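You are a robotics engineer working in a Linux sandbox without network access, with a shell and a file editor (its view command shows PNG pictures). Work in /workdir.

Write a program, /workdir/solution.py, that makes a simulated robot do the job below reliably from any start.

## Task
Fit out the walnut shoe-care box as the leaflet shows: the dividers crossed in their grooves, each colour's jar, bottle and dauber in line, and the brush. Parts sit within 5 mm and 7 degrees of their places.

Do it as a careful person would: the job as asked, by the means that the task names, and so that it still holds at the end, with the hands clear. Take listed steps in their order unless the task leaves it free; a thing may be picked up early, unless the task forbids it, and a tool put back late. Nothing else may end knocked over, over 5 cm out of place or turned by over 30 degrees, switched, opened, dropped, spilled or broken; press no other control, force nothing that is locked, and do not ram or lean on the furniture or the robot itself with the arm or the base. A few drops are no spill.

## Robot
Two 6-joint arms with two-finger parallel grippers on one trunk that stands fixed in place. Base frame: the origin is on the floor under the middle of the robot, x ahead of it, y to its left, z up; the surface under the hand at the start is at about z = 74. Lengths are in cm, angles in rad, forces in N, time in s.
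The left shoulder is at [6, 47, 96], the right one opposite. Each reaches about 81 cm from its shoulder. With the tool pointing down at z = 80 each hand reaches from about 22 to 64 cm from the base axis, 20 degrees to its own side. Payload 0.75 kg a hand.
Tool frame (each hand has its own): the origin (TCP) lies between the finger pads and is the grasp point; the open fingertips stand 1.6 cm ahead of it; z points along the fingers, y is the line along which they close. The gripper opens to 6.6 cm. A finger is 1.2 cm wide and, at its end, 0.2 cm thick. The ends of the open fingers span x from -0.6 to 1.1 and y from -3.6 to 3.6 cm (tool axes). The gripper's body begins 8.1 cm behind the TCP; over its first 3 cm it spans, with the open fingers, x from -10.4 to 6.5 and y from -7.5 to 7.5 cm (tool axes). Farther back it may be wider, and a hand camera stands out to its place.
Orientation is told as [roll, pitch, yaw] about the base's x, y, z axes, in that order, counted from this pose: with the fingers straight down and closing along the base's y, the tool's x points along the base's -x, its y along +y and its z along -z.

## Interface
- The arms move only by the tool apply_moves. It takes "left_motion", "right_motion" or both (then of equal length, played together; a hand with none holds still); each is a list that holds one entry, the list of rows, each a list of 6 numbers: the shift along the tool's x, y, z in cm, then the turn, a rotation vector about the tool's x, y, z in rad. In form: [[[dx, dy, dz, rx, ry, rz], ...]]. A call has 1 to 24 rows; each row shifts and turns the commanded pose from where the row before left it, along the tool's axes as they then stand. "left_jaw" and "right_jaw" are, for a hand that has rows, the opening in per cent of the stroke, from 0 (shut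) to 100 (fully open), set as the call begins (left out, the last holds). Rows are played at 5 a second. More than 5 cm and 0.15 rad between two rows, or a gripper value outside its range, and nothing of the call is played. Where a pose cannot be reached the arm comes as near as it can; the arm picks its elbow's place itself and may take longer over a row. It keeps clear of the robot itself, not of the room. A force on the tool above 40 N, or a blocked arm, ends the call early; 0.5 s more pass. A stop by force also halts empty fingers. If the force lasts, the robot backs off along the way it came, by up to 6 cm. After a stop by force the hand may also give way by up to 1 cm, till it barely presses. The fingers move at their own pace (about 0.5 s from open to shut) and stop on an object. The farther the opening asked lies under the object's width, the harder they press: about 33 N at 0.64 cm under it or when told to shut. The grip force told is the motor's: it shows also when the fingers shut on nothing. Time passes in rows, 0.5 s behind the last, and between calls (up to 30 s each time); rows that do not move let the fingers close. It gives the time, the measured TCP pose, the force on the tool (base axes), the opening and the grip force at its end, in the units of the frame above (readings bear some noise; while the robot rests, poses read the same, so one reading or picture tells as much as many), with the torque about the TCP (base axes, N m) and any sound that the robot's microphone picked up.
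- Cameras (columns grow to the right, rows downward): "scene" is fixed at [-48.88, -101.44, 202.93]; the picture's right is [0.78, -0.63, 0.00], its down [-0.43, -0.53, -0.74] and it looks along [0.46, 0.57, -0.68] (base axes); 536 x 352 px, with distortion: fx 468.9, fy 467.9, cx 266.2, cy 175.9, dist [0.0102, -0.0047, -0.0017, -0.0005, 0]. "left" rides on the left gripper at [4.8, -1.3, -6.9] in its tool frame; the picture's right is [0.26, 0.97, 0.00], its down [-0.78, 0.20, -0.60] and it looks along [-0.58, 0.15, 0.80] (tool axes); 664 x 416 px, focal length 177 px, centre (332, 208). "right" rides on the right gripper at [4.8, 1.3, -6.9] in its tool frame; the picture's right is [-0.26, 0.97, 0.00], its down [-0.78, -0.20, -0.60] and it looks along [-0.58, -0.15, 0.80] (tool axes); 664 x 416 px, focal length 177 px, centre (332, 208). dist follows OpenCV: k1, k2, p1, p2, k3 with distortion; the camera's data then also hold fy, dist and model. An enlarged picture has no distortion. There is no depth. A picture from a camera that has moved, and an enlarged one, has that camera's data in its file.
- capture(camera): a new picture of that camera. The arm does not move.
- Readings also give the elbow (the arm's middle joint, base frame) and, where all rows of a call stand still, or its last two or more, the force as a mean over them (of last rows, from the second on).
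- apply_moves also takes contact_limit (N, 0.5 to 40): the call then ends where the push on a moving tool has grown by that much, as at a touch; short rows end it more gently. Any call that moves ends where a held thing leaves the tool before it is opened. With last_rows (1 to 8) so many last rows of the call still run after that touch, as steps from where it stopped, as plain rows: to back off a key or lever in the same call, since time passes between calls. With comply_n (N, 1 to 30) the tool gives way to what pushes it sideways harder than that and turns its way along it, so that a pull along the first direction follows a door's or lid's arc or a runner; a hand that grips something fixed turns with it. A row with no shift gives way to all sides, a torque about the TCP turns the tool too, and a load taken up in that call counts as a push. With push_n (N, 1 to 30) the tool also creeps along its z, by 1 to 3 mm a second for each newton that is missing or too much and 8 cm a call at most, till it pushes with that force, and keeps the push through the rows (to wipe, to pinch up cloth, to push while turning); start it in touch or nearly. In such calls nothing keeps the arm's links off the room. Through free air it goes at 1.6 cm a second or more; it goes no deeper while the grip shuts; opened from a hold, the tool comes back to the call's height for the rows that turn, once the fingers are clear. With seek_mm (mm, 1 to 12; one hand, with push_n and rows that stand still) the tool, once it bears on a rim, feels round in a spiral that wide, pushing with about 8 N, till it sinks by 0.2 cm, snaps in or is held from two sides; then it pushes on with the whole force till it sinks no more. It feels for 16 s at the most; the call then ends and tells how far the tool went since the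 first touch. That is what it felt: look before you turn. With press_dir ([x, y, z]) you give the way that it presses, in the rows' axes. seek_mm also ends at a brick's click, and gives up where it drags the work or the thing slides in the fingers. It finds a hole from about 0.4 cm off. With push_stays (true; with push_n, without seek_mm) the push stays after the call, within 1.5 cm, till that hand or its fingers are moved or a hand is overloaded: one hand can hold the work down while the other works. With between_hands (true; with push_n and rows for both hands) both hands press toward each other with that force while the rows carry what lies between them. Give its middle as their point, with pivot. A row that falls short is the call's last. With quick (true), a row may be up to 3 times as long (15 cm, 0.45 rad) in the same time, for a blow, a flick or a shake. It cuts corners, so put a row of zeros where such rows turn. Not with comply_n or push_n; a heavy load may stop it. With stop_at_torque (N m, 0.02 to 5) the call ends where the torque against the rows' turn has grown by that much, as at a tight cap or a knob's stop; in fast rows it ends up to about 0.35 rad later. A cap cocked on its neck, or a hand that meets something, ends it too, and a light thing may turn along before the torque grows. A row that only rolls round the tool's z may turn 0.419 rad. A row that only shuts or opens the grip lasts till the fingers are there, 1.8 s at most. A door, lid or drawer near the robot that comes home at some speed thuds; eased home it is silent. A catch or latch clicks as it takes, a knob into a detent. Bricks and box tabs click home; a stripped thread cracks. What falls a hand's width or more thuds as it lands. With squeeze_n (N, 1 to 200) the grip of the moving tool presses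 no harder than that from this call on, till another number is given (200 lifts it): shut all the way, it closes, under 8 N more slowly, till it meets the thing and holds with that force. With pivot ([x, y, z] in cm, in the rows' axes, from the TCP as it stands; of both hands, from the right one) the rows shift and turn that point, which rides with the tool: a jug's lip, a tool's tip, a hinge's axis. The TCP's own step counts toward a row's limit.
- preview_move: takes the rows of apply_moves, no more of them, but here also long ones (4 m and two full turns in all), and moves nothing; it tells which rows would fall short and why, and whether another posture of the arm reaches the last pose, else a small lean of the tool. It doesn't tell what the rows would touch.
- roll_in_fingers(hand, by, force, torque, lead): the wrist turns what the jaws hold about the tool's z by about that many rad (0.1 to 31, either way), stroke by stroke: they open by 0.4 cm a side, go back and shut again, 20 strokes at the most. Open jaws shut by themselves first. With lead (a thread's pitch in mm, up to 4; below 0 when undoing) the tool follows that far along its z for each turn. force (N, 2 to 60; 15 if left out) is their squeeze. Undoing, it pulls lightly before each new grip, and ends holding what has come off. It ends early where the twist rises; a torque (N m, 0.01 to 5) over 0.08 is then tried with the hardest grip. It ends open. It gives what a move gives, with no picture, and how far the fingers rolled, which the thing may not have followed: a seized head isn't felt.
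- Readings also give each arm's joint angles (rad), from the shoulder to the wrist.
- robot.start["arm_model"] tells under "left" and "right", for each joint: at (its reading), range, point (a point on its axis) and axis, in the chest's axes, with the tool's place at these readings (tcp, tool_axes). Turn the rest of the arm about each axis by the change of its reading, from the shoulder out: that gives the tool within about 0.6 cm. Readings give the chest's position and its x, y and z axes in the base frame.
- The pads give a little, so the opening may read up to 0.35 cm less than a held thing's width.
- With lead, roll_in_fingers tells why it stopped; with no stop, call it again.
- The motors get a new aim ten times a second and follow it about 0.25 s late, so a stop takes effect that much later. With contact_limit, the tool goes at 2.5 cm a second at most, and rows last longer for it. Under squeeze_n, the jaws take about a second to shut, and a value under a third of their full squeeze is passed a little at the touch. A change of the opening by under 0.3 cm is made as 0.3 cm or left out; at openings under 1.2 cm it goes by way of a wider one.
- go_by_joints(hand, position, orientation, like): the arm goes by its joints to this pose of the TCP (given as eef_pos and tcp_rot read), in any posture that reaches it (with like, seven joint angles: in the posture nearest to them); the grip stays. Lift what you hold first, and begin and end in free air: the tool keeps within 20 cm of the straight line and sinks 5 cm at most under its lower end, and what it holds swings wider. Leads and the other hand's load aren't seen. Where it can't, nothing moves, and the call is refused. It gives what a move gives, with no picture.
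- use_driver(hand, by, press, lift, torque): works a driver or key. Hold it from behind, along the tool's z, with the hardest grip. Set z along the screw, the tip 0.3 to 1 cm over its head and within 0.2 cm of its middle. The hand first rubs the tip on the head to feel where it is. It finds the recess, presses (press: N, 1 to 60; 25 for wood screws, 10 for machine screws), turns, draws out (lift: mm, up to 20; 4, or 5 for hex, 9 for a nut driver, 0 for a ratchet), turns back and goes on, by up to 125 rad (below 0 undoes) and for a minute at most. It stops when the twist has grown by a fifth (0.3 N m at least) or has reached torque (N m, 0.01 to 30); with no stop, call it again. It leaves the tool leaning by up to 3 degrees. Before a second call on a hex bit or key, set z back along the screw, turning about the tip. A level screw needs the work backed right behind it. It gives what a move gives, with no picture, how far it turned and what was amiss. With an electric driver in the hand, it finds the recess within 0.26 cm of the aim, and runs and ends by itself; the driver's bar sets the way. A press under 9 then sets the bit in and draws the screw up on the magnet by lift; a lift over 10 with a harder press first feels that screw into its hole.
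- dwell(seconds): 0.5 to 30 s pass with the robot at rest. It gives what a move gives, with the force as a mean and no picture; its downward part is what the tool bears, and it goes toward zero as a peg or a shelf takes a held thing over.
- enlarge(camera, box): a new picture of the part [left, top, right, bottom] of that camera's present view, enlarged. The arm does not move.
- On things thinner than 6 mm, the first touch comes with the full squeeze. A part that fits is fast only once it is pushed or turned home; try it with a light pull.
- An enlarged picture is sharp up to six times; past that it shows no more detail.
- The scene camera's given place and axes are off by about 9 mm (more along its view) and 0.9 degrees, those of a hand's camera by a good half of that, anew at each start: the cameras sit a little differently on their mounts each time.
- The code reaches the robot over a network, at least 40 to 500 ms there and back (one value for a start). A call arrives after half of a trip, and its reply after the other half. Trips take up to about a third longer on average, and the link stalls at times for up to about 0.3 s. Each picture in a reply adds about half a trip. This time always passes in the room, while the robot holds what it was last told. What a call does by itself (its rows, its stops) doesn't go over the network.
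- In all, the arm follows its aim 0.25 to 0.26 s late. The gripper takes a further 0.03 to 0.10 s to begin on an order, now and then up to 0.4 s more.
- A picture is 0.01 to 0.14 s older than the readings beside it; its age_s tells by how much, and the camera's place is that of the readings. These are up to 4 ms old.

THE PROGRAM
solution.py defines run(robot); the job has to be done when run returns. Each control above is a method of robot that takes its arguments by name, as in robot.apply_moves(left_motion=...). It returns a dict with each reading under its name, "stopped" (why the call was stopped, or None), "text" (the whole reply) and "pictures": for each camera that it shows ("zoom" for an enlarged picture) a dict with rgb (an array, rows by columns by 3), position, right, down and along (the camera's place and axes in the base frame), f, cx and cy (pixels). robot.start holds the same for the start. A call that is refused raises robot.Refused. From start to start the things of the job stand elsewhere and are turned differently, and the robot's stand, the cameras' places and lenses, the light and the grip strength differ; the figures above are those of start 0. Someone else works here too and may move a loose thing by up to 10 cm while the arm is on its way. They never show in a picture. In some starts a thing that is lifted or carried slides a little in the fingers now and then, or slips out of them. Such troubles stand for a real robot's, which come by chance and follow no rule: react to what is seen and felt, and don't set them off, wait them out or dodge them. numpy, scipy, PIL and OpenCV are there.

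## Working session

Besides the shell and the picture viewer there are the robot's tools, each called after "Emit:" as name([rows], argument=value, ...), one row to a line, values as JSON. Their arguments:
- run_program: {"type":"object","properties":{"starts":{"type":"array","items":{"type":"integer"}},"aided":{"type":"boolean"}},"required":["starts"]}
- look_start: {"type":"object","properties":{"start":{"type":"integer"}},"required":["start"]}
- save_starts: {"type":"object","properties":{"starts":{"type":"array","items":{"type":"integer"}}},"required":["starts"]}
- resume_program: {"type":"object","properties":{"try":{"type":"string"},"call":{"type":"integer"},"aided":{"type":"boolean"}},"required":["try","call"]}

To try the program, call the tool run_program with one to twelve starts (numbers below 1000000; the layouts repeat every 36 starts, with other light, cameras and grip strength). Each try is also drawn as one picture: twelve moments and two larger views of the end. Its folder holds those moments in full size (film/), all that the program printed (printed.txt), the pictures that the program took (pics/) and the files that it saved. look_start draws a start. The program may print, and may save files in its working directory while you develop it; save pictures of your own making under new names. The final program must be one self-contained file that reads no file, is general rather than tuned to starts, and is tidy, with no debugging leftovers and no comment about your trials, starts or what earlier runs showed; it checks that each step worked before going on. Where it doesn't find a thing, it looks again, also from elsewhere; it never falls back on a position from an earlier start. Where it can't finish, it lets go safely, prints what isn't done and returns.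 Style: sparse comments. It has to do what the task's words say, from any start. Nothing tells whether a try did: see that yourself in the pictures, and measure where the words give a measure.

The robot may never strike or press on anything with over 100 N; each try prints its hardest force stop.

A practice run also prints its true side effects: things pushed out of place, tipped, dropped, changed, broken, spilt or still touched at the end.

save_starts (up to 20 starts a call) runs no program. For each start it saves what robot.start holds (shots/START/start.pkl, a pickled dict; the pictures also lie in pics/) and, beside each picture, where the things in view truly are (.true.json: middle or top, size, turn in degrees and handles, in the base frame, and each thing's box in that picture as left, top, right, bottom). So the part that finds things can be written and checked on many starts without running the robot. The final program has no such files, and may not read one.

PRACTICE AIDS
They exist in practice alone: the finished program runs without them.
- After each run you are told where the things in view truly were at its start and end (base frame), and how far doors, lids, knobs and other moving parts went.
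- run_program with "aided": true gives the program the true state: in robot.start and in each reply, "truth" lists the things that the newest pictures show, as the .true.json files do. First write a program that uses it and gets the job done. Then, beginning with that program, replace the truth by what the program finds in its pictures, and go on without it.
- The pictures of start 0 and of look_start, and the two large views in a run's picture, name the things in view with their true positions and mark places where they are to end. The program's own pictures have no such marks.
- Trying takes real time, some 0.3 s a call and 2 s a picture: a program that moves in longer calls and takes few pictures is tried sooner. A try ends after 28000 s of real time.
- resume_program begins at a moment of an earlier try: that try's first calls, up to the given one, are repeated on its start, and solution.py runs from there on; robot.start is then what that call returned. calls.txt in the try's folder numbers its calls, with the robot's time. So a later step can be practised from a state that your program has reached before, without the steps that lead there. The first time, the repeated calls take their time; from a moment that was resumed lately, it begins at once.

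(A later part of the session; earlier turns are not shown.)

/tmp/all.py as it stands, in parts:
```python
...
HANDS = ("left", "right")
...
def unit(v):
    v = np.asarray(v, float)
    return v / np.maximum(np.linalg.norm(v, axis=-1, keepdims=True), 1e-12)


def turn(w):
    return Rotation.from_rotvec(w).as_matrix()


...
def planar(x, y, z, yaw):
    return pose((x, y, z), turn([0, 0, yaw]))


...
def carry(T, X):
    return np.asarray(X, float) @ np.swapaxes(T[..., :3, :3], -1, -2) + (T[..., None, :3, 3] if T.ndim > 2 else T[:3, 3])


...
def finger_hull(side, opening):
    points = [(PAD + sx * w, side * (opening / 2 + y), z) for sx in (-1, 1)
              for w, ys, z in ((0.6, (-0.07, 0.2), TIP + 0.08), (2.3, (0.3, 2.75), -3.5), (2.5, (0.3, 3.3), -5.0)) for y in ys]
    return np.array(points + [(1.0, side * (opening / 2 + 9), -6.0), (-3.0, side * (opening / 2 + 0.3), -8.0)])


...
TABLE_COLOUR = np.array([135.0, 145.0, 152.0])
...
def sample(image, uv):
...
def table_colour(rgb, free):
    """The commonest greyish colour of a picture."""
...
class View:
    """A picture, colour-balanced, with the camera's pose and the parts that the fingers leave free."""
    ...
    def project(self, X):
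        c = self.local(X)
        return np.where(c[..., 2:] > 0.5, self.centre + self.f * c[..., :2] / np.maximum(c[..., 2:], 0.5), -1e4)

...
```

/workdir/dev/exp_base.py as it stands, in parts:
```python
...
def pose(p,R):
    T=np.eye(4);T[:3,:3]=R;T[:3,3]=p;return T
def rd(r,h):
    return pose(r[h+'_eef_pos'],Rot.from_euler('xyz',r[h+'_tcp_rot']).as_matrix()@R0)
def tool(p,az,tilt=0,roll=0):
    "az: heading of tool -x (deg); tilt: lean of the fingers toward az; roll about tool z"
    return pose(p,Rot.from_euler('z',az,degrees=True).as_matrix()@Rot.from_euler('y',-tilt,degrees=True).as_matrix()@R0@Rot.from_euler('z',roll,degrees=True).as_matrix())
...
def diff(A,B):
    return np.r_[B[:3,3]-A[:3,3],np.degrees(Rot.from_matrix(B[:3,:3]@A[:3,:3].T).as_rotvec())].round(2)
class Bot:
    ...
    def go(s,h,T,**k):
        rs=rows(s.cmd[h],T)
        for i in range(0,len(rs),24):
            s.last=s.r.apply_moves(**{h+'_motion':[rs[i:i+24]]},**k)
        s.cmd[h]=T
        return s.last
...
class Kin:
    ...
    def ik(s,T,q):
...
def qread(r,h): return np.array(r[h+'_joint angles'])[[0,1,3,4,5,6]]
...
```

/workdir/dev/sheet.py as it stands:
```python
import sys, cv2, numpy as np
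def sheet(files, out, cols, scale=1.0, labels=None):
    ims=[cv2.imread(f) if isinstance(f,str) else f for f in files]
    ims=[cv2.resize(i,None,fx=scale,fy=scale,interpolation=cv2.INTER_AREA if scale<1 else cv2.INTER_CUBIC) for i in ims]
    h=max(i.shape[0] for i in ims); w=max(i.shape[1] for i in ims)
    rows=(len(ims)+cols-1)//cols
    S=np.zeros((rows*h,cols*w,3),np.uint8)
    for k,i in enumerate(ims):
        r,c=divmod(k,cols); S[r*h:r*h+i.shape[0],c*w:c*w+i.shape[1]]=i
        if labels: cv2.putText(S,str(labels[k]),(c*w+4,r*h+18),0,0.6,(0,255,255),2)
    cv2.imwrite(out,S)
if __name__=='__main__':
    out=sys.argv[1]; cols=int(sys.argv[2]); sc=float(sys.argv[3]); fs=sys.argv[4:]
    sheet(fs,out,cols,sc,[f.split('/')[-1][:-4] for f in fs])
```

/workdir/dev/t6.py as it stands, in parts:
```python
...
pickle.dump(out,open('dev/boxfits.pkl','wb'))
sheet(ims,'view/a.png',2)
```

```bash
cd /workdir && python3 - <<'E'
import pickle,numpy as np,glob
np.set_printoptions(suppress=True,precision=1,linewidth=190)
R=pickle.load(open(sorted(glob.glob('runs/*/rec.pkl'))[-1],'rb'))
for i,(tag,t,c,q,p,f) in enumerate(R):
    if tag=='stair' and i%2: continue
    print(tag,round(t,1),c[:3]*1e3,q*1e3,p)
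E
```

```text
start 5.5 [0. 0. 0.] [-1.  -9.   3.6  6.6 11.2 -1. ] [47.81, 0.12, 88.27]
wait 6.7 [0. 0. 0.] [-1.  -7.   3.6  6.6 11.2 -1. ] [47.82, 0.11, 88.27]
wait 7.8 [0. 0. 0.] [-1.  -7.   3.6  6.6 11.2 -1. ] [47.83, 0.09, 88.28]
wait 9.5 [0. 0. 0.] [-1.  -7.   2.6  6.6  9.2 -1. ] [47.84, 0.07, 88.28]
wait 12.1 [0. 0. 0.] [-1.  -5.   0.6  6.6  9.2 -1. ] [47.85, 0.06, 88.28]
wait 16.8 [0. 0. 0.] [-1.  -5.   0.6  6.6  9.2 -1. ] [47.87, 0.03, 88.25]
wait 25.4 [0. 0. 0.] [-1.  -2.  -1.4  6.6  7.2 -1. ] [47.89, 0.01, 88.14]
wait 42.0 [0. 0. 0.] [-1.   0.  -1.4  4.6  7.2 -1. ] [47.88, -0.0, 87.99]
stair 42.9 [1.  3.  1.5] [-1.   0.   3.6  4.6  0.2 -1. ] [47.86, 0.01, 87.8]
stair 44.6 [3.  9.  4.5] [ 1.   2.   7.6  6.6  4.2 -1. ] [47.75, 0.1, 87.64]
stair 46.3 [ 5.  15.   7.5] [ 3.   7.   7.6  8.6 12.2  6. ] [47.44, 0.13, 87.2]
stair 48.2 [ 7.  21.  10.5] [ 6.   7.   9.6 10.6  9.2 10. ] [47.31, -0.02, 87.1]
stair 49.9 [ 9.  27.  13.5] [ 6.  16.  12.6 18.6 12.2 10. ] [47.01, 0.03, 86.44]
stair 51.6 [11.  33.  16.5] [ 8.  23.  19.6 24.6 12.2 10. ] [46.74, 0.07, 85.78]
stair 53.4 [13.  39.  19.5] [10.  32.  17.6 25.6 19.2 13. ] [46.44, 0.1, 85.27]
stair 55.1 [15.  45.  22.5] [10.  37.  19.6 31.6 23.2 13. ] [46.25, 0.15, 84.81]
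stair 56.8 [17.  51.  25.5] [15.  39.  23.6 32.6 23.2 19. ] [45.99, 0.03, 84.63]
stair 58.5 [19.  57.  28.5] [17.  47.  26.6 32.6 26.2 20. ] [45.75, 0.15, 84.02]
stair 60.2 [19.  57.  28.5] [17.  53.  26.6 34.6 28.2 29. ] [45.58, 0.19, 83.67]
stair 62.0 [17.  51.  25.5] [17.  53.  28.6 34.6 30.2 22. ] [45.56, 0.22, 83.63]
stair 63.8 [15.  45.  22.5] [17.  53.  24.6 25.6 28.2 22. ] [45.75, 0.26, 83.7]
stair 65.5 [13.  39.  19.5] [15.  53.  17.6 25.6 21.2 20. ] [46.1, 0.14, 83.96]
stair 67.2 [11.  33.  16.5] [11.  53.  16.6 24.6 23.2 20. ] [46.22, 0.22, 84.07]
stair 68.9 [ 9.  27.  13.5] [10.  51.  10.6 22.6 23.2 12. ] [46.44, 0.22, 84.3]
stair 70.6 [ 7.  21.  10.5] [ 8.  51.  10.6 18.6 11.2  8. ] [46.77, 0.18, 84.39]
stair 72.3 [ 5.  15.   7.5] [ 6.  49.  10.6 18.6  9.2  8. ] [46.84, 0.18, 84.45]
stair 74.0 [3.  9.  4.5] [ 4.  46.   5.6 13.6  5.2  6. ] [47.16, 0.16, 84.87]
stair 75.7 [1.  3.  1.5] [ 3.  40.   3.6 10.6  4.2  5. ] [47.44, 0.17, 85.28]
stair 77.3 [-1.  -3.  -1.5] [ 1.  33.  -3.4  4.6  4.2  5. ] [47.72, 0.11, 85.97]
stair 79.0 [-3.  -9.  -4.5] [-2.  28.  -6.4  3.6 -2.8 -6. ] [48.01, 0.05, 86.5]
stair 80.7 [ -5.  -15.   -7.5] [ -4.   26.  -10.4   3.6   0.2  -7. ] [48.19, 0.11, 86.75]
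stair 82.4 [ -7.  -21.  -10.5] [ -8.   18.  -10.4  -0.4  -6.8  -9. ] [48.47, 0.12, 87.36]
stair 84.1 [ -9.  -27.  -13.5] [ -8.    9.  -10.4  -3.4 -13.8  -9. ] [48.71, 0.06, 87.93]
stair 86.1 [-11.  -33.  -16.5] [ -9.    7.  -18.4 -10.4  -8.8  -9. ] [48.98, 0.13, 88.34]
stair 87.8 [-13.  -39.  -19.5] [-11.   -2.  -20.4 -12.4 -15.8 -14. ] [49.22, 0.08, 88.96]
stair 89.5 [-15.  -45.  -22.5] [-15.   -7.  -23.4 -15.4 -15.8 -16. ] [49.47, 0.1, 89.45]
stair 91.3 [-17.  -51.  -25.5] [-18.  -14.  -22.4 -15.4 -22.8 -28. ] [49.69, 0.14, 89.89]
stair 93.1 [-19.  -57.  -28.5] [-18.  -19.  -30.4 -17.4 -20.8 -30. ] [49.95, 0.12, 90.55]
stair 94.8 [-19.  -57.  -28.5] [-20.  -21.  -32.4 -17.4 -22.8 -32. ] [50.08, 0.14, 90.67]
stair 96.5 [-17.  -51.  -25.5] [-20.  -22.  -36.4 -19.4 -18.8 -32. ] [50.06, 0.16, 90.9]
stair 98.4 [-15.  -45.  -22.5] [-20.  -22.  -23.4 -14.4 -20.8 -30. ] [49.81, 0.2, 90.53]
stair 100.1 [-13.  -39.  -19.5] [-18.  -24.  -23.4 -14.4 -15.8 -20. ] [49.64, 0.19, 90.5]
stair 101.8 [-11.  -33.  -16.5] [-15.  -24.  -17.4 -10.4 -18.8 -16. ] [49.4, 0.02, 90.33]
stair 103.5 [ -9.  -27.  -13.5] [-11.  -24.  -15.4 -10.4 -13.8 -13. ] [49.23, 0.05, 90.2]
stair 105.2 [ -7.  -21.  -10.5] [ -9.  -24.  -13.4  -8.4  -4.8  -9. ] [48.89, 0.06, 90.03]
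stair 107.0 [ -5.  -15.   -7.5] [ -8.  -22.  -13.4  -7.4  -6.8  -9. ] [48.82, -0.07, 90.01]
stair 108.7 [-3.  -9.  -4.5] [ -6.  -17.  -10.4  -0.4  -4.8  -9. ] [48.6, -0.05, 89.48]
stair 110.6 [-1.  -3.  -1.5] [-4.  -9.  -8.4  4.6  2.2 -7. ] [48.32, -0.01, 88.88]
big 113.7 [0. 0. 0.] [ 1.  40.   5.6 11.6  7.2  1. ] [47.39, 0.28, 85.27]
wait 114.8 [0. 0. 0.] [-1.  39.   3.6 11.6  7.2  1. ] [47.47, 0.29, 85.39]
wait 116.0 [0. 0. 0.] [-1.  39.   2.6 11.6  7.2  1. ] [47.51, 0.27, 85.48]
wait 117.7 [0. 0. 0.] [-1.  37.   0.6 10.6  5.2  1. ] [47.55, 0.23, 85.57]
wait 120.3 [0. 0. 0.] [-1.  35.   0.6 10.6  5.2  1. ] [47.6, 0.21, 85.74]
wait 125.0 [0. 0. 0.] [-1.  33.  -1.4 10.6  5.2  1. ] [47.69, 0.16, 85.97]
wait 133.6 [0. 0. 0.] [-1.  28.  -3.4 10.6  4.2  1. ] [47.75, 0.1, 86.32]
big 135.8 [0. 0. 0.] [ -4.   -5.  -15.4   4.6   2.2  -6. ] [48.39, -0.14, 88.93]
wait 137.0 [0. 0. 0.] [ -4.   -3.  -15.4   6.6   4.2  -6. ] [48.34, -0.13, 88.81]
wait 138.1 [0. 0. 0.] [ -4.   -3.  -15.4   6.6   4.2  -6. ] [48.33, -0.11, 88.75]
wait 139.8 [0. 0. 0.] [ -4.   -3.  -13.4   6.6   4.2  -6. ] [48.3, -0.11, 88.67]
wait 142.4 [0. 0. 0.] [ -4.   -2.  -11.4   6.6   4.2  -6. ] [48.25, -0.1, 88.56]
wait 147.3 [0. 0. 0.] [ -4.   -2.  -10.4   6.6   4.2  -6. ] [48.18, -0.11, 88.42]
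wait 155.9 [0. 0. 0.] [ -2.    2.  -10.4   8.6   4.2  -6. ] [48.12, -0.06, 88.25]
big 158.2 [0. 0. 0.] [ 1.  40.   3.6 10.6  7.2 -1. ] [47.42, 0.3, 85.32]
dither1 163.4 [0. 0. 0.] [-1.  25.  -3.4  4.6  0.2 -1. ] [47.86, 0.08, 86.57]
wait 166.1 [0. 0. 0.] [-1.  23.  -1.4  4.6 -1.8 -1. ] [47.86, 0.07, 86.62]
big 168.3 [0. 0. 0.] [ -4.  -14.   -1.4   3.6  -8.8  -4. ] [48.33, -0.09, 88.95]
dither1 173.6 [0. 0. 0.] [-1.   9.   3.6  4.6 -1.8 -2. ] [47.9, 0.09, 87.27]
wait 176.2 [0. 0. 0.] [-1.   9.   2.6  4.6 -1.8 -2. ] [47.91, 0.08, 87.32]
big 178.5 [0. 0. 0.] [ 3.  35.  12.6 10.6  4.2  3. ] [47.29, 0.31, 85.31]
dither1 183.7 [0. 0. 0.] [-1.  23.   9.6  3.6 -4.8 -2. ] [47.77, 0.23, 86.22]
wait 186.4 [0. 0. 0.] [-1.  23.  10.6  3.6 -4.8 -2. ] [47.76, 0.23, 86.26]
big 188.6 [0. 0. 0.] [ -4.  -14.   -4.4  -0.4  -2.8  -1. ] [48.33, -0.04, 89.07]
dither1 193.8 [0. 0. 0.] [-2.   0.  12.6  3.6 -1.8 -4. ] [47.88, 0.23, 87.56]
wait 196.5 [0. 0. 0.] [-2.   0.   9.6  3.6 -1.8 -4. ] [47.89, 0.18, 87.63]
big 198.8 [0. 0. 0.] [ 3.  37.   9.6  3.6  5.2  6. ] [47.42, 0.31, 85.4]
dither2 204.1 [0. 0. 0.] [-1.  11.   7.6  4.6  0.2 -2. ] [47.77, 0.15, 87.09]
wait 206.7 [0. 0. 0.] [-1.   9.   5.6  4.6  0.2 -2. ] [47.78, 0.13, 87.18]
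big 209.2 [0. 0. 0.] [ -4.  -19.   10.6   3.6  -8.8  -4. ] [48.18, 0.08, 88.84]
dither2 214.4 [0. 0. 0.] [-2.   7.   9.6  6.6  2.2  1. ] [47.83, 0.23, 87.18]
wait 217.1 [0. 0. 0.] [-2.   7.   9.6  6.6  2.2  1. ] [47.83, 0.21, 87.21]
big 219.4 [0. 0. 0.] [-1.  28.  23.6 11.6  2.2  1. ] [47.35, 0.49, 85.41]
dither2 224.7 [0. 0. 0.] [-2.   2.   7.6 10.6  2.2 -4. ] [47.8, 0.18, 87.56]
wait 227.3 [0. 0. 0.] [-2.   2.   7.6 10.6  2.2 -4. ] [47.82, 0.17, 87.59]
big 229.6 [0. 0. 0.] [ -6.  -21.    7.6   6.6  -9.8  -7. ] [48.28, 0.02, 89.04]
dither2 234.9 [0. 0. 0.] [-1.   7.  17.6  3.6 -1.8 -1. ] [47.68, 0.27, 86.9]
wait 237.5 [0. 0. 0.] [-1.   7.  10.6  3.6  0.2 -1. ] [47.76, 0.25, 87.12]
```

```bash
cd /workdir && cat dev/exp_base.py - > solution.py <<'E'
def run(robot):
    b=Bot(robot); h='left'; K=Kin(robot.start['arm_model'][h]); rec=[]
    b.go('right',tool([26,-36,108],20,0))
    T=tool([40,8,88],-48,20); b.go(h,T)
    q0,e=K.ik(T,qread(b.last,h)); print(q0,e)
    def note(tag): rec.append((tag,b.last['time'],qread(b.last,h)-q0,diff(T,rd(b.last,h))))
    def call(rs,tag,**k): b.last=robot.apply_moves(**{h+'_motion':[rs]},**k); note(tag)
    note('start'); print(b.last['text'])
    for i in range(10): call([[0]*6],'zero')
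    for i in range(6): call([[0]*6]*12,'zeros12')
    for i in range(14): call([[0,0,.002*(-1)**i,0,0,0]],'tiny')
    for i in range(10): call([[0,0,.002*(-1)**k,0,0,0] for k in range(12)],'tiny12')
    for i in range(14): call([[0,0,-2,0,0,0]]*2+[[0,0,2,0,0,0]]*2,'updown')
    for i in range(10): call([[0,0,-2,0,0,0]]*2+[[0,0,1,0,0,0]]*3+[[0,0,.2,0,0,0]]*5,'updownslow')
    for i in range(8): call([[0,0,-2,0,0,0]]*2+[[0,0,2,0,0,0]]*2+[[0]*6]*3,'updownzero')
    pickle.dump(rec,open('rec.pkl','wb'))
E
```

```text
(no output)
```

Emit:
run_program(starts=[7])

```text
start 7: the program ran to its end; ended at 137 s after 74 calls; force stops 0; side effects: none; picture: runs/012_start7/film.png
truly, at the start (base frame, cm): walnut shoe-care box middle [49.5, -2.4, 76.2], turned -87.0 degrees; long divider middle [33.4, -6.3, 76.5], turned -102.0 degrees; short divider middle [38.9, -23.7, 76.5], turned -21.0 degrees; short divider middle [37.4, -27.7, 76.5], turned -21.0 degrees; short divider middle [35.9, -31.6, 76.5], turned -21.0 degrees; black polish jar middle [52.4, 20.3, 76.6], turned -84.0 degrees; black tint bottle middle [41.1, 30.1, 78.2], turned 111.0 degrees; black dauber middle [61.1, -35.0, 79.8], turned -88.0 degrees; brown polish jar middle [30.8, 13.5, 76.6], turned -79.0 degrees; brown tint bottle middle [51.5, 30.2, 78.2], turned 159.0 degrees; brown dauber middle [52.7, -35.3, 79.8], turned -88.0 degrees; red polish jar middle [62.9, -5.3, 76.6], turned 168.0 degrees; red tint bottle middle [62.6, 20.5, 78.2], turned 61.0 degrees; red dauber middle [48.5, -35.5, 79.8], turned -88.0 degrees; blue polish jar middle [44.8, 18.3, 76.6], turned -48.0 degrees; blue tint bottle middle [32.1, 25.1, 78.2], turned 96.0 degrees
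truly, at the end (base frame, cm): walnut shoe-care box middle [49.5, -2.4, 76.2], turned -87.0 degrees; long divider middle [33.4, -6.3, 76.5], turned -102.0 degrees; short divider middle [38.9, -23.7, 76.5], turned -21.0 degrees; short divider middle [37.4, -27.7, 76.5], turned -21.0 degrees; short divider middle [35.9, -31.6, 76.5], turned -21.0 degrees; black polish jar middle [52.4, 20.3, 76.6], turned -84.0 degrees; black tint bottle middle [41.1, 30.1, 78.2], turned 111.0 degrees; black dauber middle [61.1, -35.0, 79.8], turned -88.0 degrees; brown polish jar middle [30.8, 13.5, 76.6], turned -79.0 degrees; brown tint bottle middle [51.5, 30.2, 78.2], turned 159.0 degrees; brown dauber middle [52.7, -35.3, 79.8], turned -88.0 degrees; red polish jar middle [62.9, -5.3, 76.6], turned 168.0 degrees; red tint bottle middle [62.6, 20.5, 78.2], turned 61.0 degrees; red dauber middle [48.5, -35.5, 79.8], turned -88.0 degrees; blue polish jar middle [44.8, 18.3, 76.6], turned -48.0 degrees; blue tint bottle middle [32.1, 25.1, 78.2], turned 96.0 degrees
[ 0.85628555  0.44402861  1.60289463 -0.00921089  0.74637383  0.02343693] 1.113864335877679e-06
time: 4.3
left_eef_pos: [39.96, 7.76, 88.95]
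left_tcp_rot: [-0.003, -0.363, -0.833]
left_ft_force: [1.3, -1.5, 2.5]
left_torque: [0.05, 0.04, 0.0]
left_opening: 6.6
left_grasp_force: 0.2
left_joint angles: [0.859, 0.428, 0.0, 1.597, -0.009, 0.754, 0.031]
left_elbow: [17.73, 33.5, 120.81]
right_eef_pos: [26.09, -35.87, 107.9]
right_tcp_rot: [0.001, -0.001, 0.347]
right_ft_force: [2.6, 1.5, 0.9]
right_torque: [0.01, -0.11, -0.02]
right_opening: 6.6
right_grasp_force: 0.0
right_joint angles: [0.504, -0.426, 0.0, 1.927, 0.002, 1.639, 0.157]
right_elbow: [-0.09, -50.39, 125.79]
left joints allow a turn about the tool's z of: [2.967, -2.967]
chest position: [0.01, 0.0, 95.99]
chest axes: [[1.0, 0.0, 0.0], [0.0, 1.0, 0.0], [0.0, 0.0, 1.0]]
```

```bash
cd /workdir && python3 - <<'E'
import pickle,numpy as np,glob
np.set_printoptions(suppress=True,precision=2,linewidth=190)
R=pickle.load(open(sorted(glob.glob('runs/*/rec.pkl'))[-1],'rb'))
for i,(tag,t,q,d) in enumerate(R): print(tag,(q*1e3).round().astype(int),d)
E
```

```text
start [  3 -16  -6   0   8   8] [-0.04 -0.24  0.95 -0.7  -0.42  0.21]
zero [  3 -13  -3   2   3   5] [ 0.   -0.2   0.78 -0.7  -0.42  0.16]
zero [  3 -13  -3   2   3   5] [ 0.   -0.18  0.76 -0.7  -0.42  0.21]
zero [  3 -13  -1   2   3   5] [ 0.   -0.18  0.74 -0.62 -0.34  0.27]
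zero [  3 -13  -1   2   3   5] [-0.02 -0.16  0.7  -0.62 -0.34  0.27]
zero [  3 -13  -1   2   1   5] [-0.02 -0.15  0.68 -0.62 -0.34  0.27]
zero [  3 -13  -1   2   1   5] [-0.03 -0.14  0.66 -0.62 -0.34  0.27]
zero [  1 -13  -1   2   1   5] [-0.01 -0.15  0.65 -0.62 -0.34  0.27]
zero [  1 -11  -1   2   1   5] [-0.01 -0.14  0.64 -0.57 -0.3   0.27]
zero [  1 -11  -1   2   1   5] [-0.01 -0.13  0.62 -0.57 -0.3   0.27]
zero [  1 -11  -1   2   1   5] [-0.01 -0.13  0.6  -0.57 -0.3   0.27]
zeros12 [  1 -11   1   2   1   5] [ 0.   -0.13  0.54 -0.57 -0.3   0.27]
zeros12 [ 1 -9  1  2  1  5] [ 0.   -0.11  0.49 -0.49 -0.22  0.27]
zeros12 [ 1 -9  1  2 -1  5] [-0.01 -0.09  0.45 -0.49 -0.22  0.27]
zeros12 [ 1 -8  1  2 -1  5] [-0.01 -0.08  0.41 -0.49 -0.22  0.27]
zeros12 [ 1 -8  1  2 -1  5] [-0.02 -0.08  0.37 -0.4  -0.15  0.27]
zeros12 [ 1 -8  1  2 -1  5] [-0.02 -0.08  0.33 -0.4  -0.15  0.27]
tiny [ 1 -8  1  2 -1  5] [-0.02 -0.08  0.33 -0.4  -0.15  0.27]
tiny [ 1 -6  1  2 -1  5] [-0.02 -0.08  0.32 -0.4  -0.15  0.27]
tiny [ 1 -6  1  2 -1  5] [-0.03 -0.07  0.33 -0.4  -0.15  0.27]
tiny [ 1 -6  1  2 -1  5] [-0.03 -0.07  0.32 -0.44 -0.11  0.31]
tiny [ 1 -6  1  2 -1  5] [-0.03 -0.07  0.31 -0.44 -0.11  0.31]
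tiny [ 1 -6  1  2 -1  5] [-0.03 -0.07  0.31 -0.35 -0.03  0.31]
tiny [ 1 -6  1  2 -1  5] [-0.03 -0.07  0.3  -0.35 -0.03  0.31]
tiny [ 1 -6  1  2 -1  5] [-0.03 -0.07  0.29 -0.35 -0.03  0.31]
tiny [ 1 -6  1  2 -1  5] [-0.03 -0.07  0.28 -0.35 -0.03  0.31]
tiny [ 1 -6  1  2 -1  5] [-0.03 -0.07  0.28 -0.35 -0.03  0.31]
tiny [ 1 -6  1  2 -1  5] [-0.01 -0.09  0.27 -0.35 -0.03  0.31]
tiny [ 1 -6  1  2 -1  5] [-0.01 -0.09  0.26 -0.39  0.01  0.29]
tiny [ 1 -6  1  2 -1  5] [-0.01 -0.09  0.26 -0.39  0.01  0.29]
tiny [ 1 -6  1  2 -1  5] [-0.01 -0.08  0.25 -0.39  0.01  0.29]
tiny12 [ 1 -4  1  2 -1  5] [-0.01 -0.08  0.23 -0.39  0.01  0.29]
tiny12 [ 1 -4  1  2 -1  5] [-0.02 -0.07  0.2  -0.39  0.01  0.29]
tiny12 [ 1 -4  1  2 -1  5] [-0.03 -0.07  0.18 -0.35  0.05  0.29]
tiny12 [ 1 -4  1  2 -1  5] [-0.03 -0.07  0.16 -0.35  0.05  0.29]
tiny12 [ 1 -2  1  2 -1  3] [-0.01 -0.06  0.13 -0.35  0.05  0.29]
tiny12 [ 1 -2  1  4 -1  3] [-0.01 -0.06  0.12 -0.35  0.05  0.29]
tiny12 [ 1 -2  1  4 -1  3] [-0.01 -0.06  0.1  -0.31  0.09  0.17]
tiny12 [ 1 -2  1  4 -1  3] [-0.01 -0.06  0.09 -0.26  0.13  0.17]
tiny12 [ 1 -2  1  4 -1  3] [-0.04 -0.05  0.08 -0.26  0.13  0.17]
tiny12 [ 1 -2  1  4 -1  3] [-0.04 -0.05  0.07 -0.26  0.13  0.17]
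updown [  1 -18   8   4   6   3] [-0.16  0.1   0.69 -0.43 -0.03  0.17]
updown [  1 -18   8   4   4   3] [-0.18  0.11  0.6  -0.43 -0.03  0.17]
updown [  1 -15   8   4   4   3] [-0.19  0.11  0.51 -0.34  0.13  0.21]
updown [  1 -15   8   4   6   3] [-0.2   0.12  0.48 -0.3   0.16  0.21]
updown [  1 -15   6   4   4   3] [-0.16  0.08  0.53 -0.27  0.05  0.25]
updown [  1 -15   6   4   3   3] [-0.13  0.05  0.55 -0.44 -0.11  0.19]
updown [  1 -16  10   4   3   3] [-0.21  0.14  0.48 -0.23  0.01  0.21]
updown [  1 -15  13   4   3   3] [-0.25  0.18  0.37 -0.14  0.16  0.25]
updown [  1 -16  11   4   3   3] [-0.25  0.18  0.48 -0.23  0.09  0.25]
updown [  1 -15  10   4   3   3] [-0.21  0.14  0.45 -0.23  0.09  0.25]
updown [  1 -18  11   4   3   3] [-0.24  0.17  0.51 -0.31  0.01  0.25]
updown [  1 -18  11   4   4   3] [-0.24  0.18  0.51 -0.23  0.09  0.25]
updown [  1 -15   8   4   6   3] [-0.23  0.15  0.49 -0.14  0.16  0.19]
updown [  1 -16   8   4   3   3] [-0.16  0.07  0.52 -0.32 -0.07  0.27]
updownslow [  1 -15   8   4   4   3] [-0.17  0.09  0.51 -0.31  0.01  0.19]
updownslow [  1 -15  10   4   3   3] [-0.16  0.11  0.44 -0.31  0.01  0.19]
updownslow [  1 -15  11   4   3   3] [-0.25  0.17  0.39 -0.23  0.09  0.19]
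updownslow [  1 -15  10   4   4   3] [-0.23  0.15  0.42 -0.23  0.09  0.19]
updownslow [  1 -16  10   4   3   3] [-0.2   0.11  0.54 -0.32 -0.07  0.21]
updownslow [  1 -15  10   4   1   3] [-0.18  0.14  0.44 -0.31  0.01  0.25]
updownslow [  1 -16  10   4   3   3] [-0.2   0.13  0.52 -0.31  0.01  0.25]
updownslow [  1 -15  10   4   3   3] [-0.2   0.14  0.42 -0.23  0.09  0.25]
updownslow [  1 -15   8   4   3   3] [-0.18  0.11  0.48 -0.31  0.01  0.25]
updownslow [  1 -16  11   4   3   3] [-0.24  0.17  0.41 -0.23  0.09  0.25]
updownzero [  1 -13  10   4   3   3] [-0.22  0.13  0.37 -0.23  0.09  0.25]
updownzero [  1 -13   8   4   3   3] [-0.21  0.13  0.38 -0.23  0.09  0.25]
updownzero [  1 -15  10   4   1   3] [-0.17  0.11  0.46 -0.36 -0.11  0.21]
updownzero [  1 -16  10   4   3   3] [-0.17  0.12  0.54 -0.36 -0.11  0.21]
updownzero [  1 -15   8   4   1   3] [-0.16  0.1   0.49 -0.36 -0.11  0.21]
updownzero [  1 -15   8   4   3   3] [-0.16  0.08  0.48 -0.36 -0.11  0.21]
updownzero [  1 -13   6   4   3   3] [-0.16  0.08  0.46 -0.31  0.01  0.19]
updownzero [  1 -13  10   4   1   3] [-0.2   0.11  0.39 -0.31  0.01  0.19]
```

```bash
cd /workdir && cat dev/exp_base.py - > solution.py <<'E'
def run(robot):
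    b=Bot(robot); h='left'; K=Kin(robot.start['arm_model'][h]); rec=[]
    b.go('right',tool([26,-36,108],20,0))
    T=tool([40,8,88],-48,20); b.go(h,T)
    q0,e=K.ik(T,qread(b.last,h)); print(q0,e)
    def call(rs,tag,**k):
        b.last=robot.apply_moves(**{h+'_motion':[rs]},**k)
        for r in rs: b.cmd[h]=b.cmd[h]@pose(r[:3],Rot.from_rotvec(r[3:]).as_matrix())
        rec.append((tag,K.ik(b.cmd[h],q0)[0]-q0,qread(b.last,h)-q0,diff(b.cmd[h],rd(b.last,h))))
    robot.dwell(seconds=30)
    for k,st in ((5,.001),(4,.001),(1,.03),(0,.03)):
        for i in range(30): call([[float(v) for v in np.eye(6)[k]*st]],k)
    pickle.dump(rec,open('rec.pkl','wb'))
E
```

```text
(no output)
```

Emit:
run_program(starts=[7])

```text
start 7: the program ran to its end; ended at 138 s after 123 calls; force stops 0; side effects: none; picture: runs/013_start7/film.png
truly, at the start (base frame, cm): walnut shoe-care box middle [49.5, -2.4, 76.2], turned -87.0 degrees; long divider middle [33.4, -6.3, 76.5], turned -102.0 degrees; short divider middle [38.9, -23.7, 76.5], turned -21.0 degrees; short divider middle [37.4, -27.7, 76.5], turned -21.0 degrees; short divider middle [35.9, -31.6, 76.5], turned -21.0 degrees; black polish jar middle [52.4, 20.3, 76.6], turned -84.0 degrees; black tint bottle middle [41.1, 30.1, 78.2], turned 111.0 degrees; black dauber middle [61.1, -35.0, 79.8], turned -88.0 degrees; brown polish jar middle [30.8, 13.5, 76.6], turned -79.0 degrees; brown tint bottle middle [51.5, 30.2, 78.2], turned 159.0 degrees; brown dauber middle [52.7, -35.3, 79.8], turned -88.0 degrees; red polish jar middle [62.9, -5.3, 76.6], turned 168.0 degrees; red tint bottle middle [62.6, 20.5, 78.2], turned 61.0 degrees; red dauber middle [48.5, -35.5, 79.8], turned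 -88.0 degrees; blue polish jar middle [44.8, 18.3, 76.6], turned -48.0 degrees; blue tint bottle middle [32.1, 25.1, 78.2], turned 96.0 degrees
truly, at the end (base frame, cm): walnut shoe-care box middle [49.5, -2.4, 76.2], turned -87.0 degrees; long divider middle [33.4, -6.3, 76.5], turned -102.0 degrees; short divider middle [38.9, -23.7, 76.5], turned -21.0 degrees; short divider middle [37.4, -27.7, 76.5], turned -21.0 degrees; short divider middle [35.9, -31.6, 76.5], turned -21.0 degrees; black polish jar middle [52.4, 20.3, 76.6], turned -84.0 degrees; black tint bottle middle [41.1, 30.1, 78.2], turned 111.0 degrees; black dauber middle [61.1, -35.0, 79.8], turned -88.0 degrees; brown polish jar middle [30.8, 13.5, 76.6], turned -79.0 degrees; brown tint bottle middle [51.5, 30.2, 78.2], turned 159.0 degrees; brown dauber middle [52.7, -35.3, 79.8], turned -88.0 degrees; red polish jar middle [62.9, -5.3, 76.6], turned 168.0 degrees; red tint bottle middle [62.6, 20.5, 78.2], turned 61.0 degrees; red dauber middle [48.5, -35.5, 79.8], turned -88.0 degrees; blue polish jar middle [44.8, 18.3, 76.6], turned -48.0 degrees; blue tint bottle middle [32.1, 25.1, 78.2], turned 96.0 degrees
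[ 0.85628555  0.44402861  1.60289463 -0.00921089  0.74637383  0.02343693] 1.113864335877679e-06
```

```bash
cd /workdir && python3 - <<'E'
import pickle,numpy as np,glob
np.set_printoptions(suppress=True,precision=2,linewidth=190)
R=pickle.load(open(sorted(glob.glob('runs/*/rec.pkl'))[-1],'rb'))
for k in (5,4,1,0):
    c=np.array([r[1] for r in R if r[0]==k])*1e3;q=np.array([r[2] for r in R if r[0]==k])*1e3;d=np.array([r[3] for r in R if r[0]==k])
    print('axis',k,'cmd from',c[0].round(),'to',c[-1].round())
    for j in range(6): print('  q',j,' '.join('%3d'%round(v) for v in q[:,j]))
    for j in range(2): print('  e',j,' '.join('%3d'%round(v*100) for v in d[:,j]))
E
```

```text
axis 5 cmd from [ 0.  0. -0. -0.  0. -1.] to [  0.   0.  -0.  -0.   0. -30.]
  q 0   1   1   1   1   1   1   1   1   1   1  -1  -1  -1  -1  -1  -1  -1  -1  -1  -1  -1  -1  -1  -1  -1  -1  -1  -1  -1  -1
  q 1  -6  -6  -6  -6  -6  -6  -6  -6  -6  -6  -6  -4  -4  -4  -4  -4  -4  -4  -4  -4  -4  -4  -4  -4  -4  -4  -4  -2  -2  -2
  q 2   1   1   1   1   1   1   3   3   3   3   3   3   3   3   3   3   3   3   3   1   1   1   1   1   1   1   1   1  -1  -1
  q 3   2   2   2   2   6   6   6   6   6   6   9   9  11  11  11  11  11  11   6   6   6   6   7   7   7   7   9   9   9   9
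  q 4  -1  -1  -1  -1  -1  -1  -1  -1  -1  -1  -1  -1  -1  -1  -1  -1  -1  -1   3   3   3   3   3   3   3   3   3   3   3   3
  q 5   5   5   5   5  -6  -6  -6  -6  -6  -6 -18 -18 -18 -18 -18 -18 -18 -18 -20 -20 -20 -20 -28 -28 -28 -28 -28 -28 -28 -28
  e 0  -1  -1  -1  -1  -5  -7  -7  -7  -7  -6  -9  -9  -9  -8  -7  -7  -7  -7  -6  -6  -5  -5  -8  -7  -7  -7  -6  -6  -6  -6
  e 1  -7  -7  -7  -7  -9  -9  -9  -8  -8  -8 -10 -10  -9  -9  -7  -6  -6  -6   4   4   3   3   0   0   0   0  -1  -1  -1  -1
axis 4 cmd from [  0.   0.  -1.  -0.   2. -30.] to [  0.  14. -31.  -0.  47. -30.]
  q 0  -1  -1  -1  -1  -1  -1  -1  -1  -1  -1  -1  -1  -1  -1  -1  -1  -1  -1  -1  -1  -1  -1  -1  -1  -1  -1  -1  -1  -1  -1
  q 1  -2  -2  -2  -2  -2  -2  -2  -2  -2  -2  -2  -2  -1  -1  -1  -1  -1  -1  -1  -1  -1   1   1   1   1   1   1   1   1   3
  q 2  -1  -1  -1  -1  -1  -1  -1  -1  -3  -3  -4  -4  -6  -6  -8  -8  -8 -10 -10 -15 -15 -15 -15 -15 -16 -22 -22 -23 -23 -23
  q 3   9   9   9   9   9   9   4   2   2   2   7   7   7   7   7   7   7   7   7   7   7   7   7   7   7  11  11  11  11  11
  q 4   3   3   3   3   3   3   8   8   8   8  18  18  18  18  18  18  20  20  20  32  32  32  32  32  32  41  43  43  43  43
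  q 5 -28 -28 -28 -28 -28 -28 -28 -28 -28 -28 -28 -28 -28 -28 -28 -28 -28 -28 -28 -32 -32 -32 -32 -32 -32 -33 -33 -33 -33 -33
  e 0  -6  -6  -6  -5  -5  -5  -5  -5  -4  -4 -16 -15 -13 -12 -12 -11 -10  -9  -8 -15 -15 -14 -13 -12 -12 -15 -13 -11 -10  -7
  e 1  -1  -1  -1  -1  -1  -1   7   6   5   4   8   6   5   3   3   2   1   1   0   7   6   5   5   4   3   0  -1  -3  -4  -5
axis 1 cmd from [ -0.  14. -31.   0.  47. -31.] to [-20.  14. -32.   8.  47. -55.]
  q 0  -1  -1  -1  -3  -3  -3  -3  -3  -3  -4  -4  -4  -6  -8  -8  -8  -8 -10 -10 -11 -11 -11 -13 -15 -15 -15 -15 -15 -16 -16
  q 1   3   3   3   3   3   3   5   5   5   5   5   5   5   6   6   6   6   6   6   6   6   6   8   8   8   8   8   8   8   8
  q 2 -25 -25 -25 -25 -27 -27 -27 -29 -29 -29 -29 -29 -30 -30 -30 -30 -30 -30 -30 -30 -32 -32 -32 -32 -32 -32 -32 -32 -32 -32
  q 3  11  11  11   9   7   7   9   9   9   9   9   9   9  11  11  11  11  11  11  12  12  12  12  12  12  12  12  12  14  14
  q 4  43  43  43  48  52  52  52  52  52  52  52  52  52  50  50  50  50  50  50  50  50  50  50  50  50  50  50  50  50  50
  q 5 -33 -33 -33 -35 -35 -35 -35 -35 -35 -39 -39 -39 -42 -44 -44 -44 -44 -46 -46 -49 -49 -49 -49 -51 -51 -53 -53 -53 -54 -54
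  e 0  -8 -10 -11 -17 -17 -19 -19 -19 -21 -17 -18 -19 -15 -10 -12 -14 -15 -12 -13 -10 -11 -12 -13 -12 -13 -13 -16 -18 -14 -15
  e 1  -7 -10 -13  -2   1  -2  -5  -8  -8  -7  -9 -12 -10  -4  -6  -8 -11  -9 -12 -10 -12 -14 -15 -14 -16 -17 -17 -18 -14 -14
axis 0 cmd from [-20.  14. -30.   8.  47. -55.] to [-20.  -7.  14.   9.  22. -55.]
  q 0 -16 -18 -18 -18 -18 -18 -18 -18 -18 -18 -18 -18 -18 -18 -18 -18 -20 -20 -20 -20 -20 -20 -20 -20 -20 -20 -20 -20 -20 -20
  q 1   8   8   8  10  10  10  10  10  10  10  10  10  10  10  10  10  10  10   8   8   8   8   8   8   8   8   8   8   8   6
  q 2 -32 -32 -32 -30 -30 -30 -29 -29 -29 -23 -22 -22 -20 -20 -16 -15 -13 -13 -10  -8  -8  -8  -6  -3  -1  -1  -1   1   4   6
  q 3  14  14  14  14  14  14  14  14  14  14  14  14  14  14  14  14  16  16  16  16  16  16  16  16  16  16  16  16  16  16
  q 4  50  50  50  50  50  50  48  48  48  45  45  45  45  43  41  41  39  39  39  38  38  38  38  34  34  34  32  32  31  29
  q 5 -54 -54 -54 -54 -56 -56 -56 -56 -56 -56 -56 -56 -56 -56 -56 -56 -56 -56 -58 -58 -58 -58 -58 -58 -58 -58 -58 -58 -58 -58
  e 0 -13 -11  -9  -6  -4  -4  -3  -1   0  -1   0   2  -2  -1  -3  -2  -2  -1  -9  -8  -6  -4  -3  -6  -6  -4  -2  -1  -8  -8
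  e 1 -15 -17 -19 -20 -20 -20 -23 -25 -25 -18 -18 -18 -20 -20 -16 -17 -14 -15 -11 -12 -13 -14 -15  -8  -9 -10 -12 -12  -8  -9
```

```bash
cd /workdir && cat > dev/views9.py <<'E'
from lib import *
D9=pickle.load(open('/workdir/dev/boxfits.pkl','rb'))
def views9(s):
    L=pickle.load(open(f'/workdir/runs/009_start{s}/log.pkl','rb')); out=[]
    for h in HANDS:
        res,M,model,B=D9[s,h]
        for l,r in zip([l for l in L if l['cam']==h and l['tag']=='box'],res):
            T=r[1]; cov=[carry(T,finger_hull(k,6.6)) for k in (1,-1)]
            v=View(l['pic'],T@M,1,cov); t=table_colour(v.rgb,v.free)
            out.append(View(l['pic'],T@M,TABLE_COLOUR/t,cov))
    return out,B
def ortho(v,o,a,b,ra,rb,s=12,grid=5):
    A,Bb=np.meshgrid(np.arange(ra[0],ra[1],1/s),np.arange(rb[1],rb[0],-1/s))
    X=np.array(o)+A[...,None]*np.array(a)+Bb[...,None]*np.array(b)
    im=np.clip(sample(v.rgb,v.project(X))[...,::-1],0,255).astype(np.uint8).copy()
    for x in range(int(np.ceil(ra[0]/grid))*grid,int(ra[1])+1,grid):
        for y in range(int(np.ceil(rb[0]/grid))*grid,int(rb[1])+1,grid):
            cv2.drawMarker(im,(int((x-ra[0])*s),int((rb[1]-y)*s)),(0,255,255),cv2.MARKER_CROSS,5,1)
        cv2.putText(im,str(x),(int((x-ra[0])*s)-6,10),0,.35,(0,255,255),1)
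    for y in range(int(np.ceil(rb[0]/grid))*grid,int(rb[1])+1,grid): cv2.putText(im,str(y),(0,int((rb[1]-y)*s)+4),0,.35,(0,255,255),1)
    return im
E
cat > dev/t8.py <<'E'
from views9 import *
ims=[]
for s in (1,7,22):
    V,B=views9(s)
    A,Bb=np.meshgrid(np.arange(15,100,1/5),np.arange(75,-75,-1/5)); X=np.stack([A,Bb,0*A+74],-1)
    st=[]
    for v in V[::2]:
        u=v.project(X); im=sample(v.rgb,u); d=unit(X-v.eye)[...,2]
        im[(sample(v.free,u)<.99)|(d>-.3)]=np.nan; st.append(im.astype(np.float16))
    import warnings; warnings.simplefilter('ignore')
    m=np.nan_to_num(np.nanmedian(np.array(st,np.float32),0))[...,::-1].clip(0,255).astype(np.uint8).copy()
    for x in range(20,100,10):
        for y in range(-70,75,10): cv2.drawMarker(m,((x-15)*5,(75-y)*5),(0,255,255),cv2.MARKER_CROSS,5,1)
        cv2.putText(m,str(x),((x-15)*5-6,10),0,.35,(0,255,255),1)
    for y in range(-70,75,10): cv2.putText(m,str(y),(0,(75-y)*5+4),0,.35,(0,255,255),1)
    ims.append(m)
sheet(ims,'view/a.png',3)
E
python3 dev/t8.py
```

```text
(no output)
```

View /workdir/view/a.png

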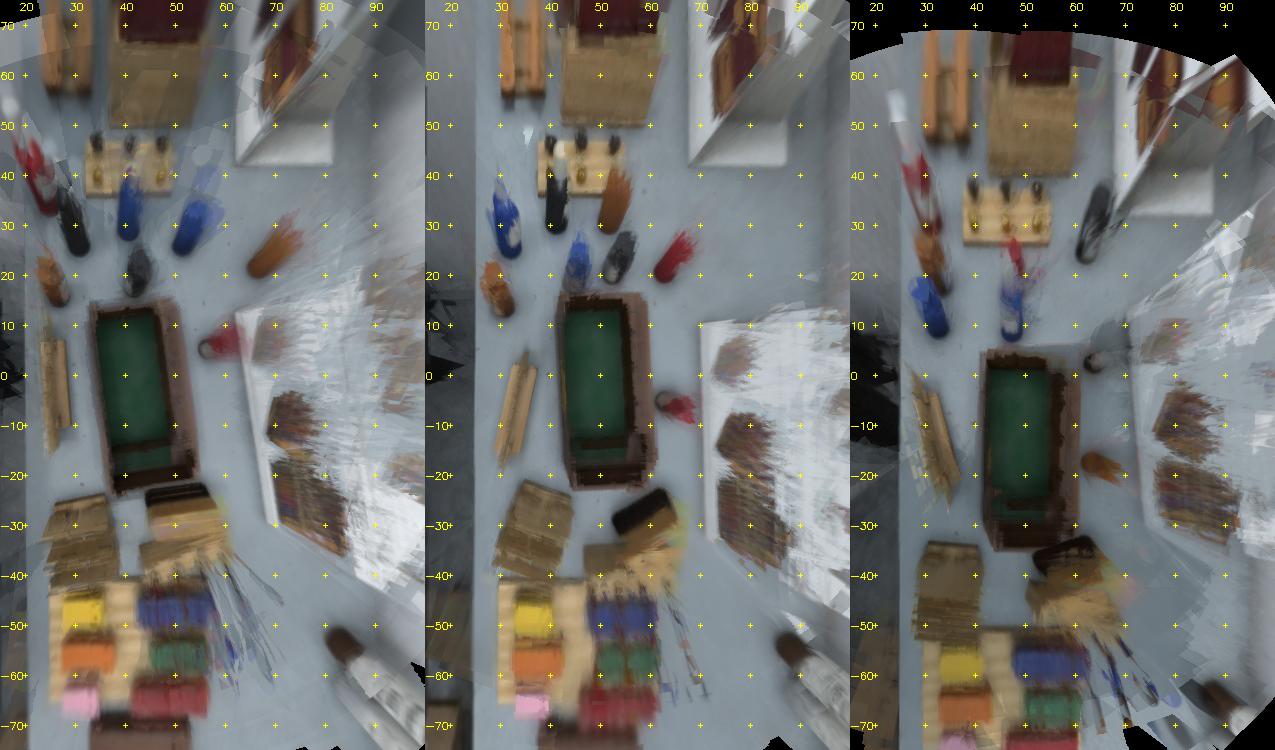

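```bash
cd /workdir && cat > dev/t9.py <<'E'
from views9 import *
import warnings; warnings.simplefilter('ignore')
from scipy.optimize import minimize
def stack(V,X,mind=-2):
    st=[]
    for v in V:
        u=v.project(X); im=sample(v.rgb,u); im[(sample(v.free,u)<.99)|(unit(X-v.eye)[...,2]>-mind)]=np.nan; st.append(im)
    return np.array(st,np.float32)
ims=[]
for s,p0 in ((7,(70.2,-11,.01)),(1,(65,-8,.15))):
    V,B=views9(s)
    def plane(p,a,b):
        T=planar(p[0],p0[1],TABLE,p[1])@pose(R=turn([0,p[2],0])); A,Bb=np.meshgrid(a,b); return carry(T,np.stack([0*A,-A,Bb],-1))
    def cost(p):
        S=stack(V,plane(p,np.arange(-18,18,.4),np.arange(2,26,.4))).mean(-1); S/=np.nanmedian(S,(1,2),keepdims=True)
        return np.nanmean(np.minimum(np.abs(S-np.nanmedian(S,0)),.3))
    best=min(((cost((p0[0],p0[2],l)),l) for l in np.arange(.1,.8,.04)))
    o=minimize(cost,(p0[0],p0[2],best[1]),method='Nelder-Mead',options=dict(maxfev=80,initial_simplex=np.array([p0[0],p0[2],best[1]])+np.r_[np.zeros((1,3)),np.diag([.5,.02,.02])])); print(o.x,np.degrees(o.x[2]))
    m=np.nan_to_num(np.nanmedian(stack(V[::2],plane(o.x,np.arange(-28,28,.1),np.arange(42,-3,-.1))),0))[...,::-1].clip(0,255).astype(np.uint8).copy()
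    for x in range(-25,26,5):
        for y in range(0,41,5): cv2.drawMarker(m,((x+28)*10,(42-y)*10),(0,0,255),cv2.MARKER_CROSS,5,1)
    ims.append(m)
V,B=views9(22)
for z in (77.5,78,78.5,79):
    A,Bb=np.meshgrid(np.arange(48,68,1/14),np.arange(-28,-44,-1/14)); X=np.stack([A,Bb,0*A+z],-1)
    S=stack(V[34:],X,.45); m=np.nan_to_num(np.nanmean(S,0))[...,::-1].clip(0,255).astype(np.uint8).copy(); cv2.putText(m,str(z),(5,20),0,.6,(0,255,255),1); ims.append(m)
ims=ims[:2]+[np.vstack([np.hstack(ims[2:4]),np.hstack(ims[4:6])])]
sheet(ims,'view/a.png',2)
E
python3 dev/t9.py
```

```text
[69.127  0.041  0.548] 31.426089829753668
[64.71   0.167  0.462] 26.44282842205227
```

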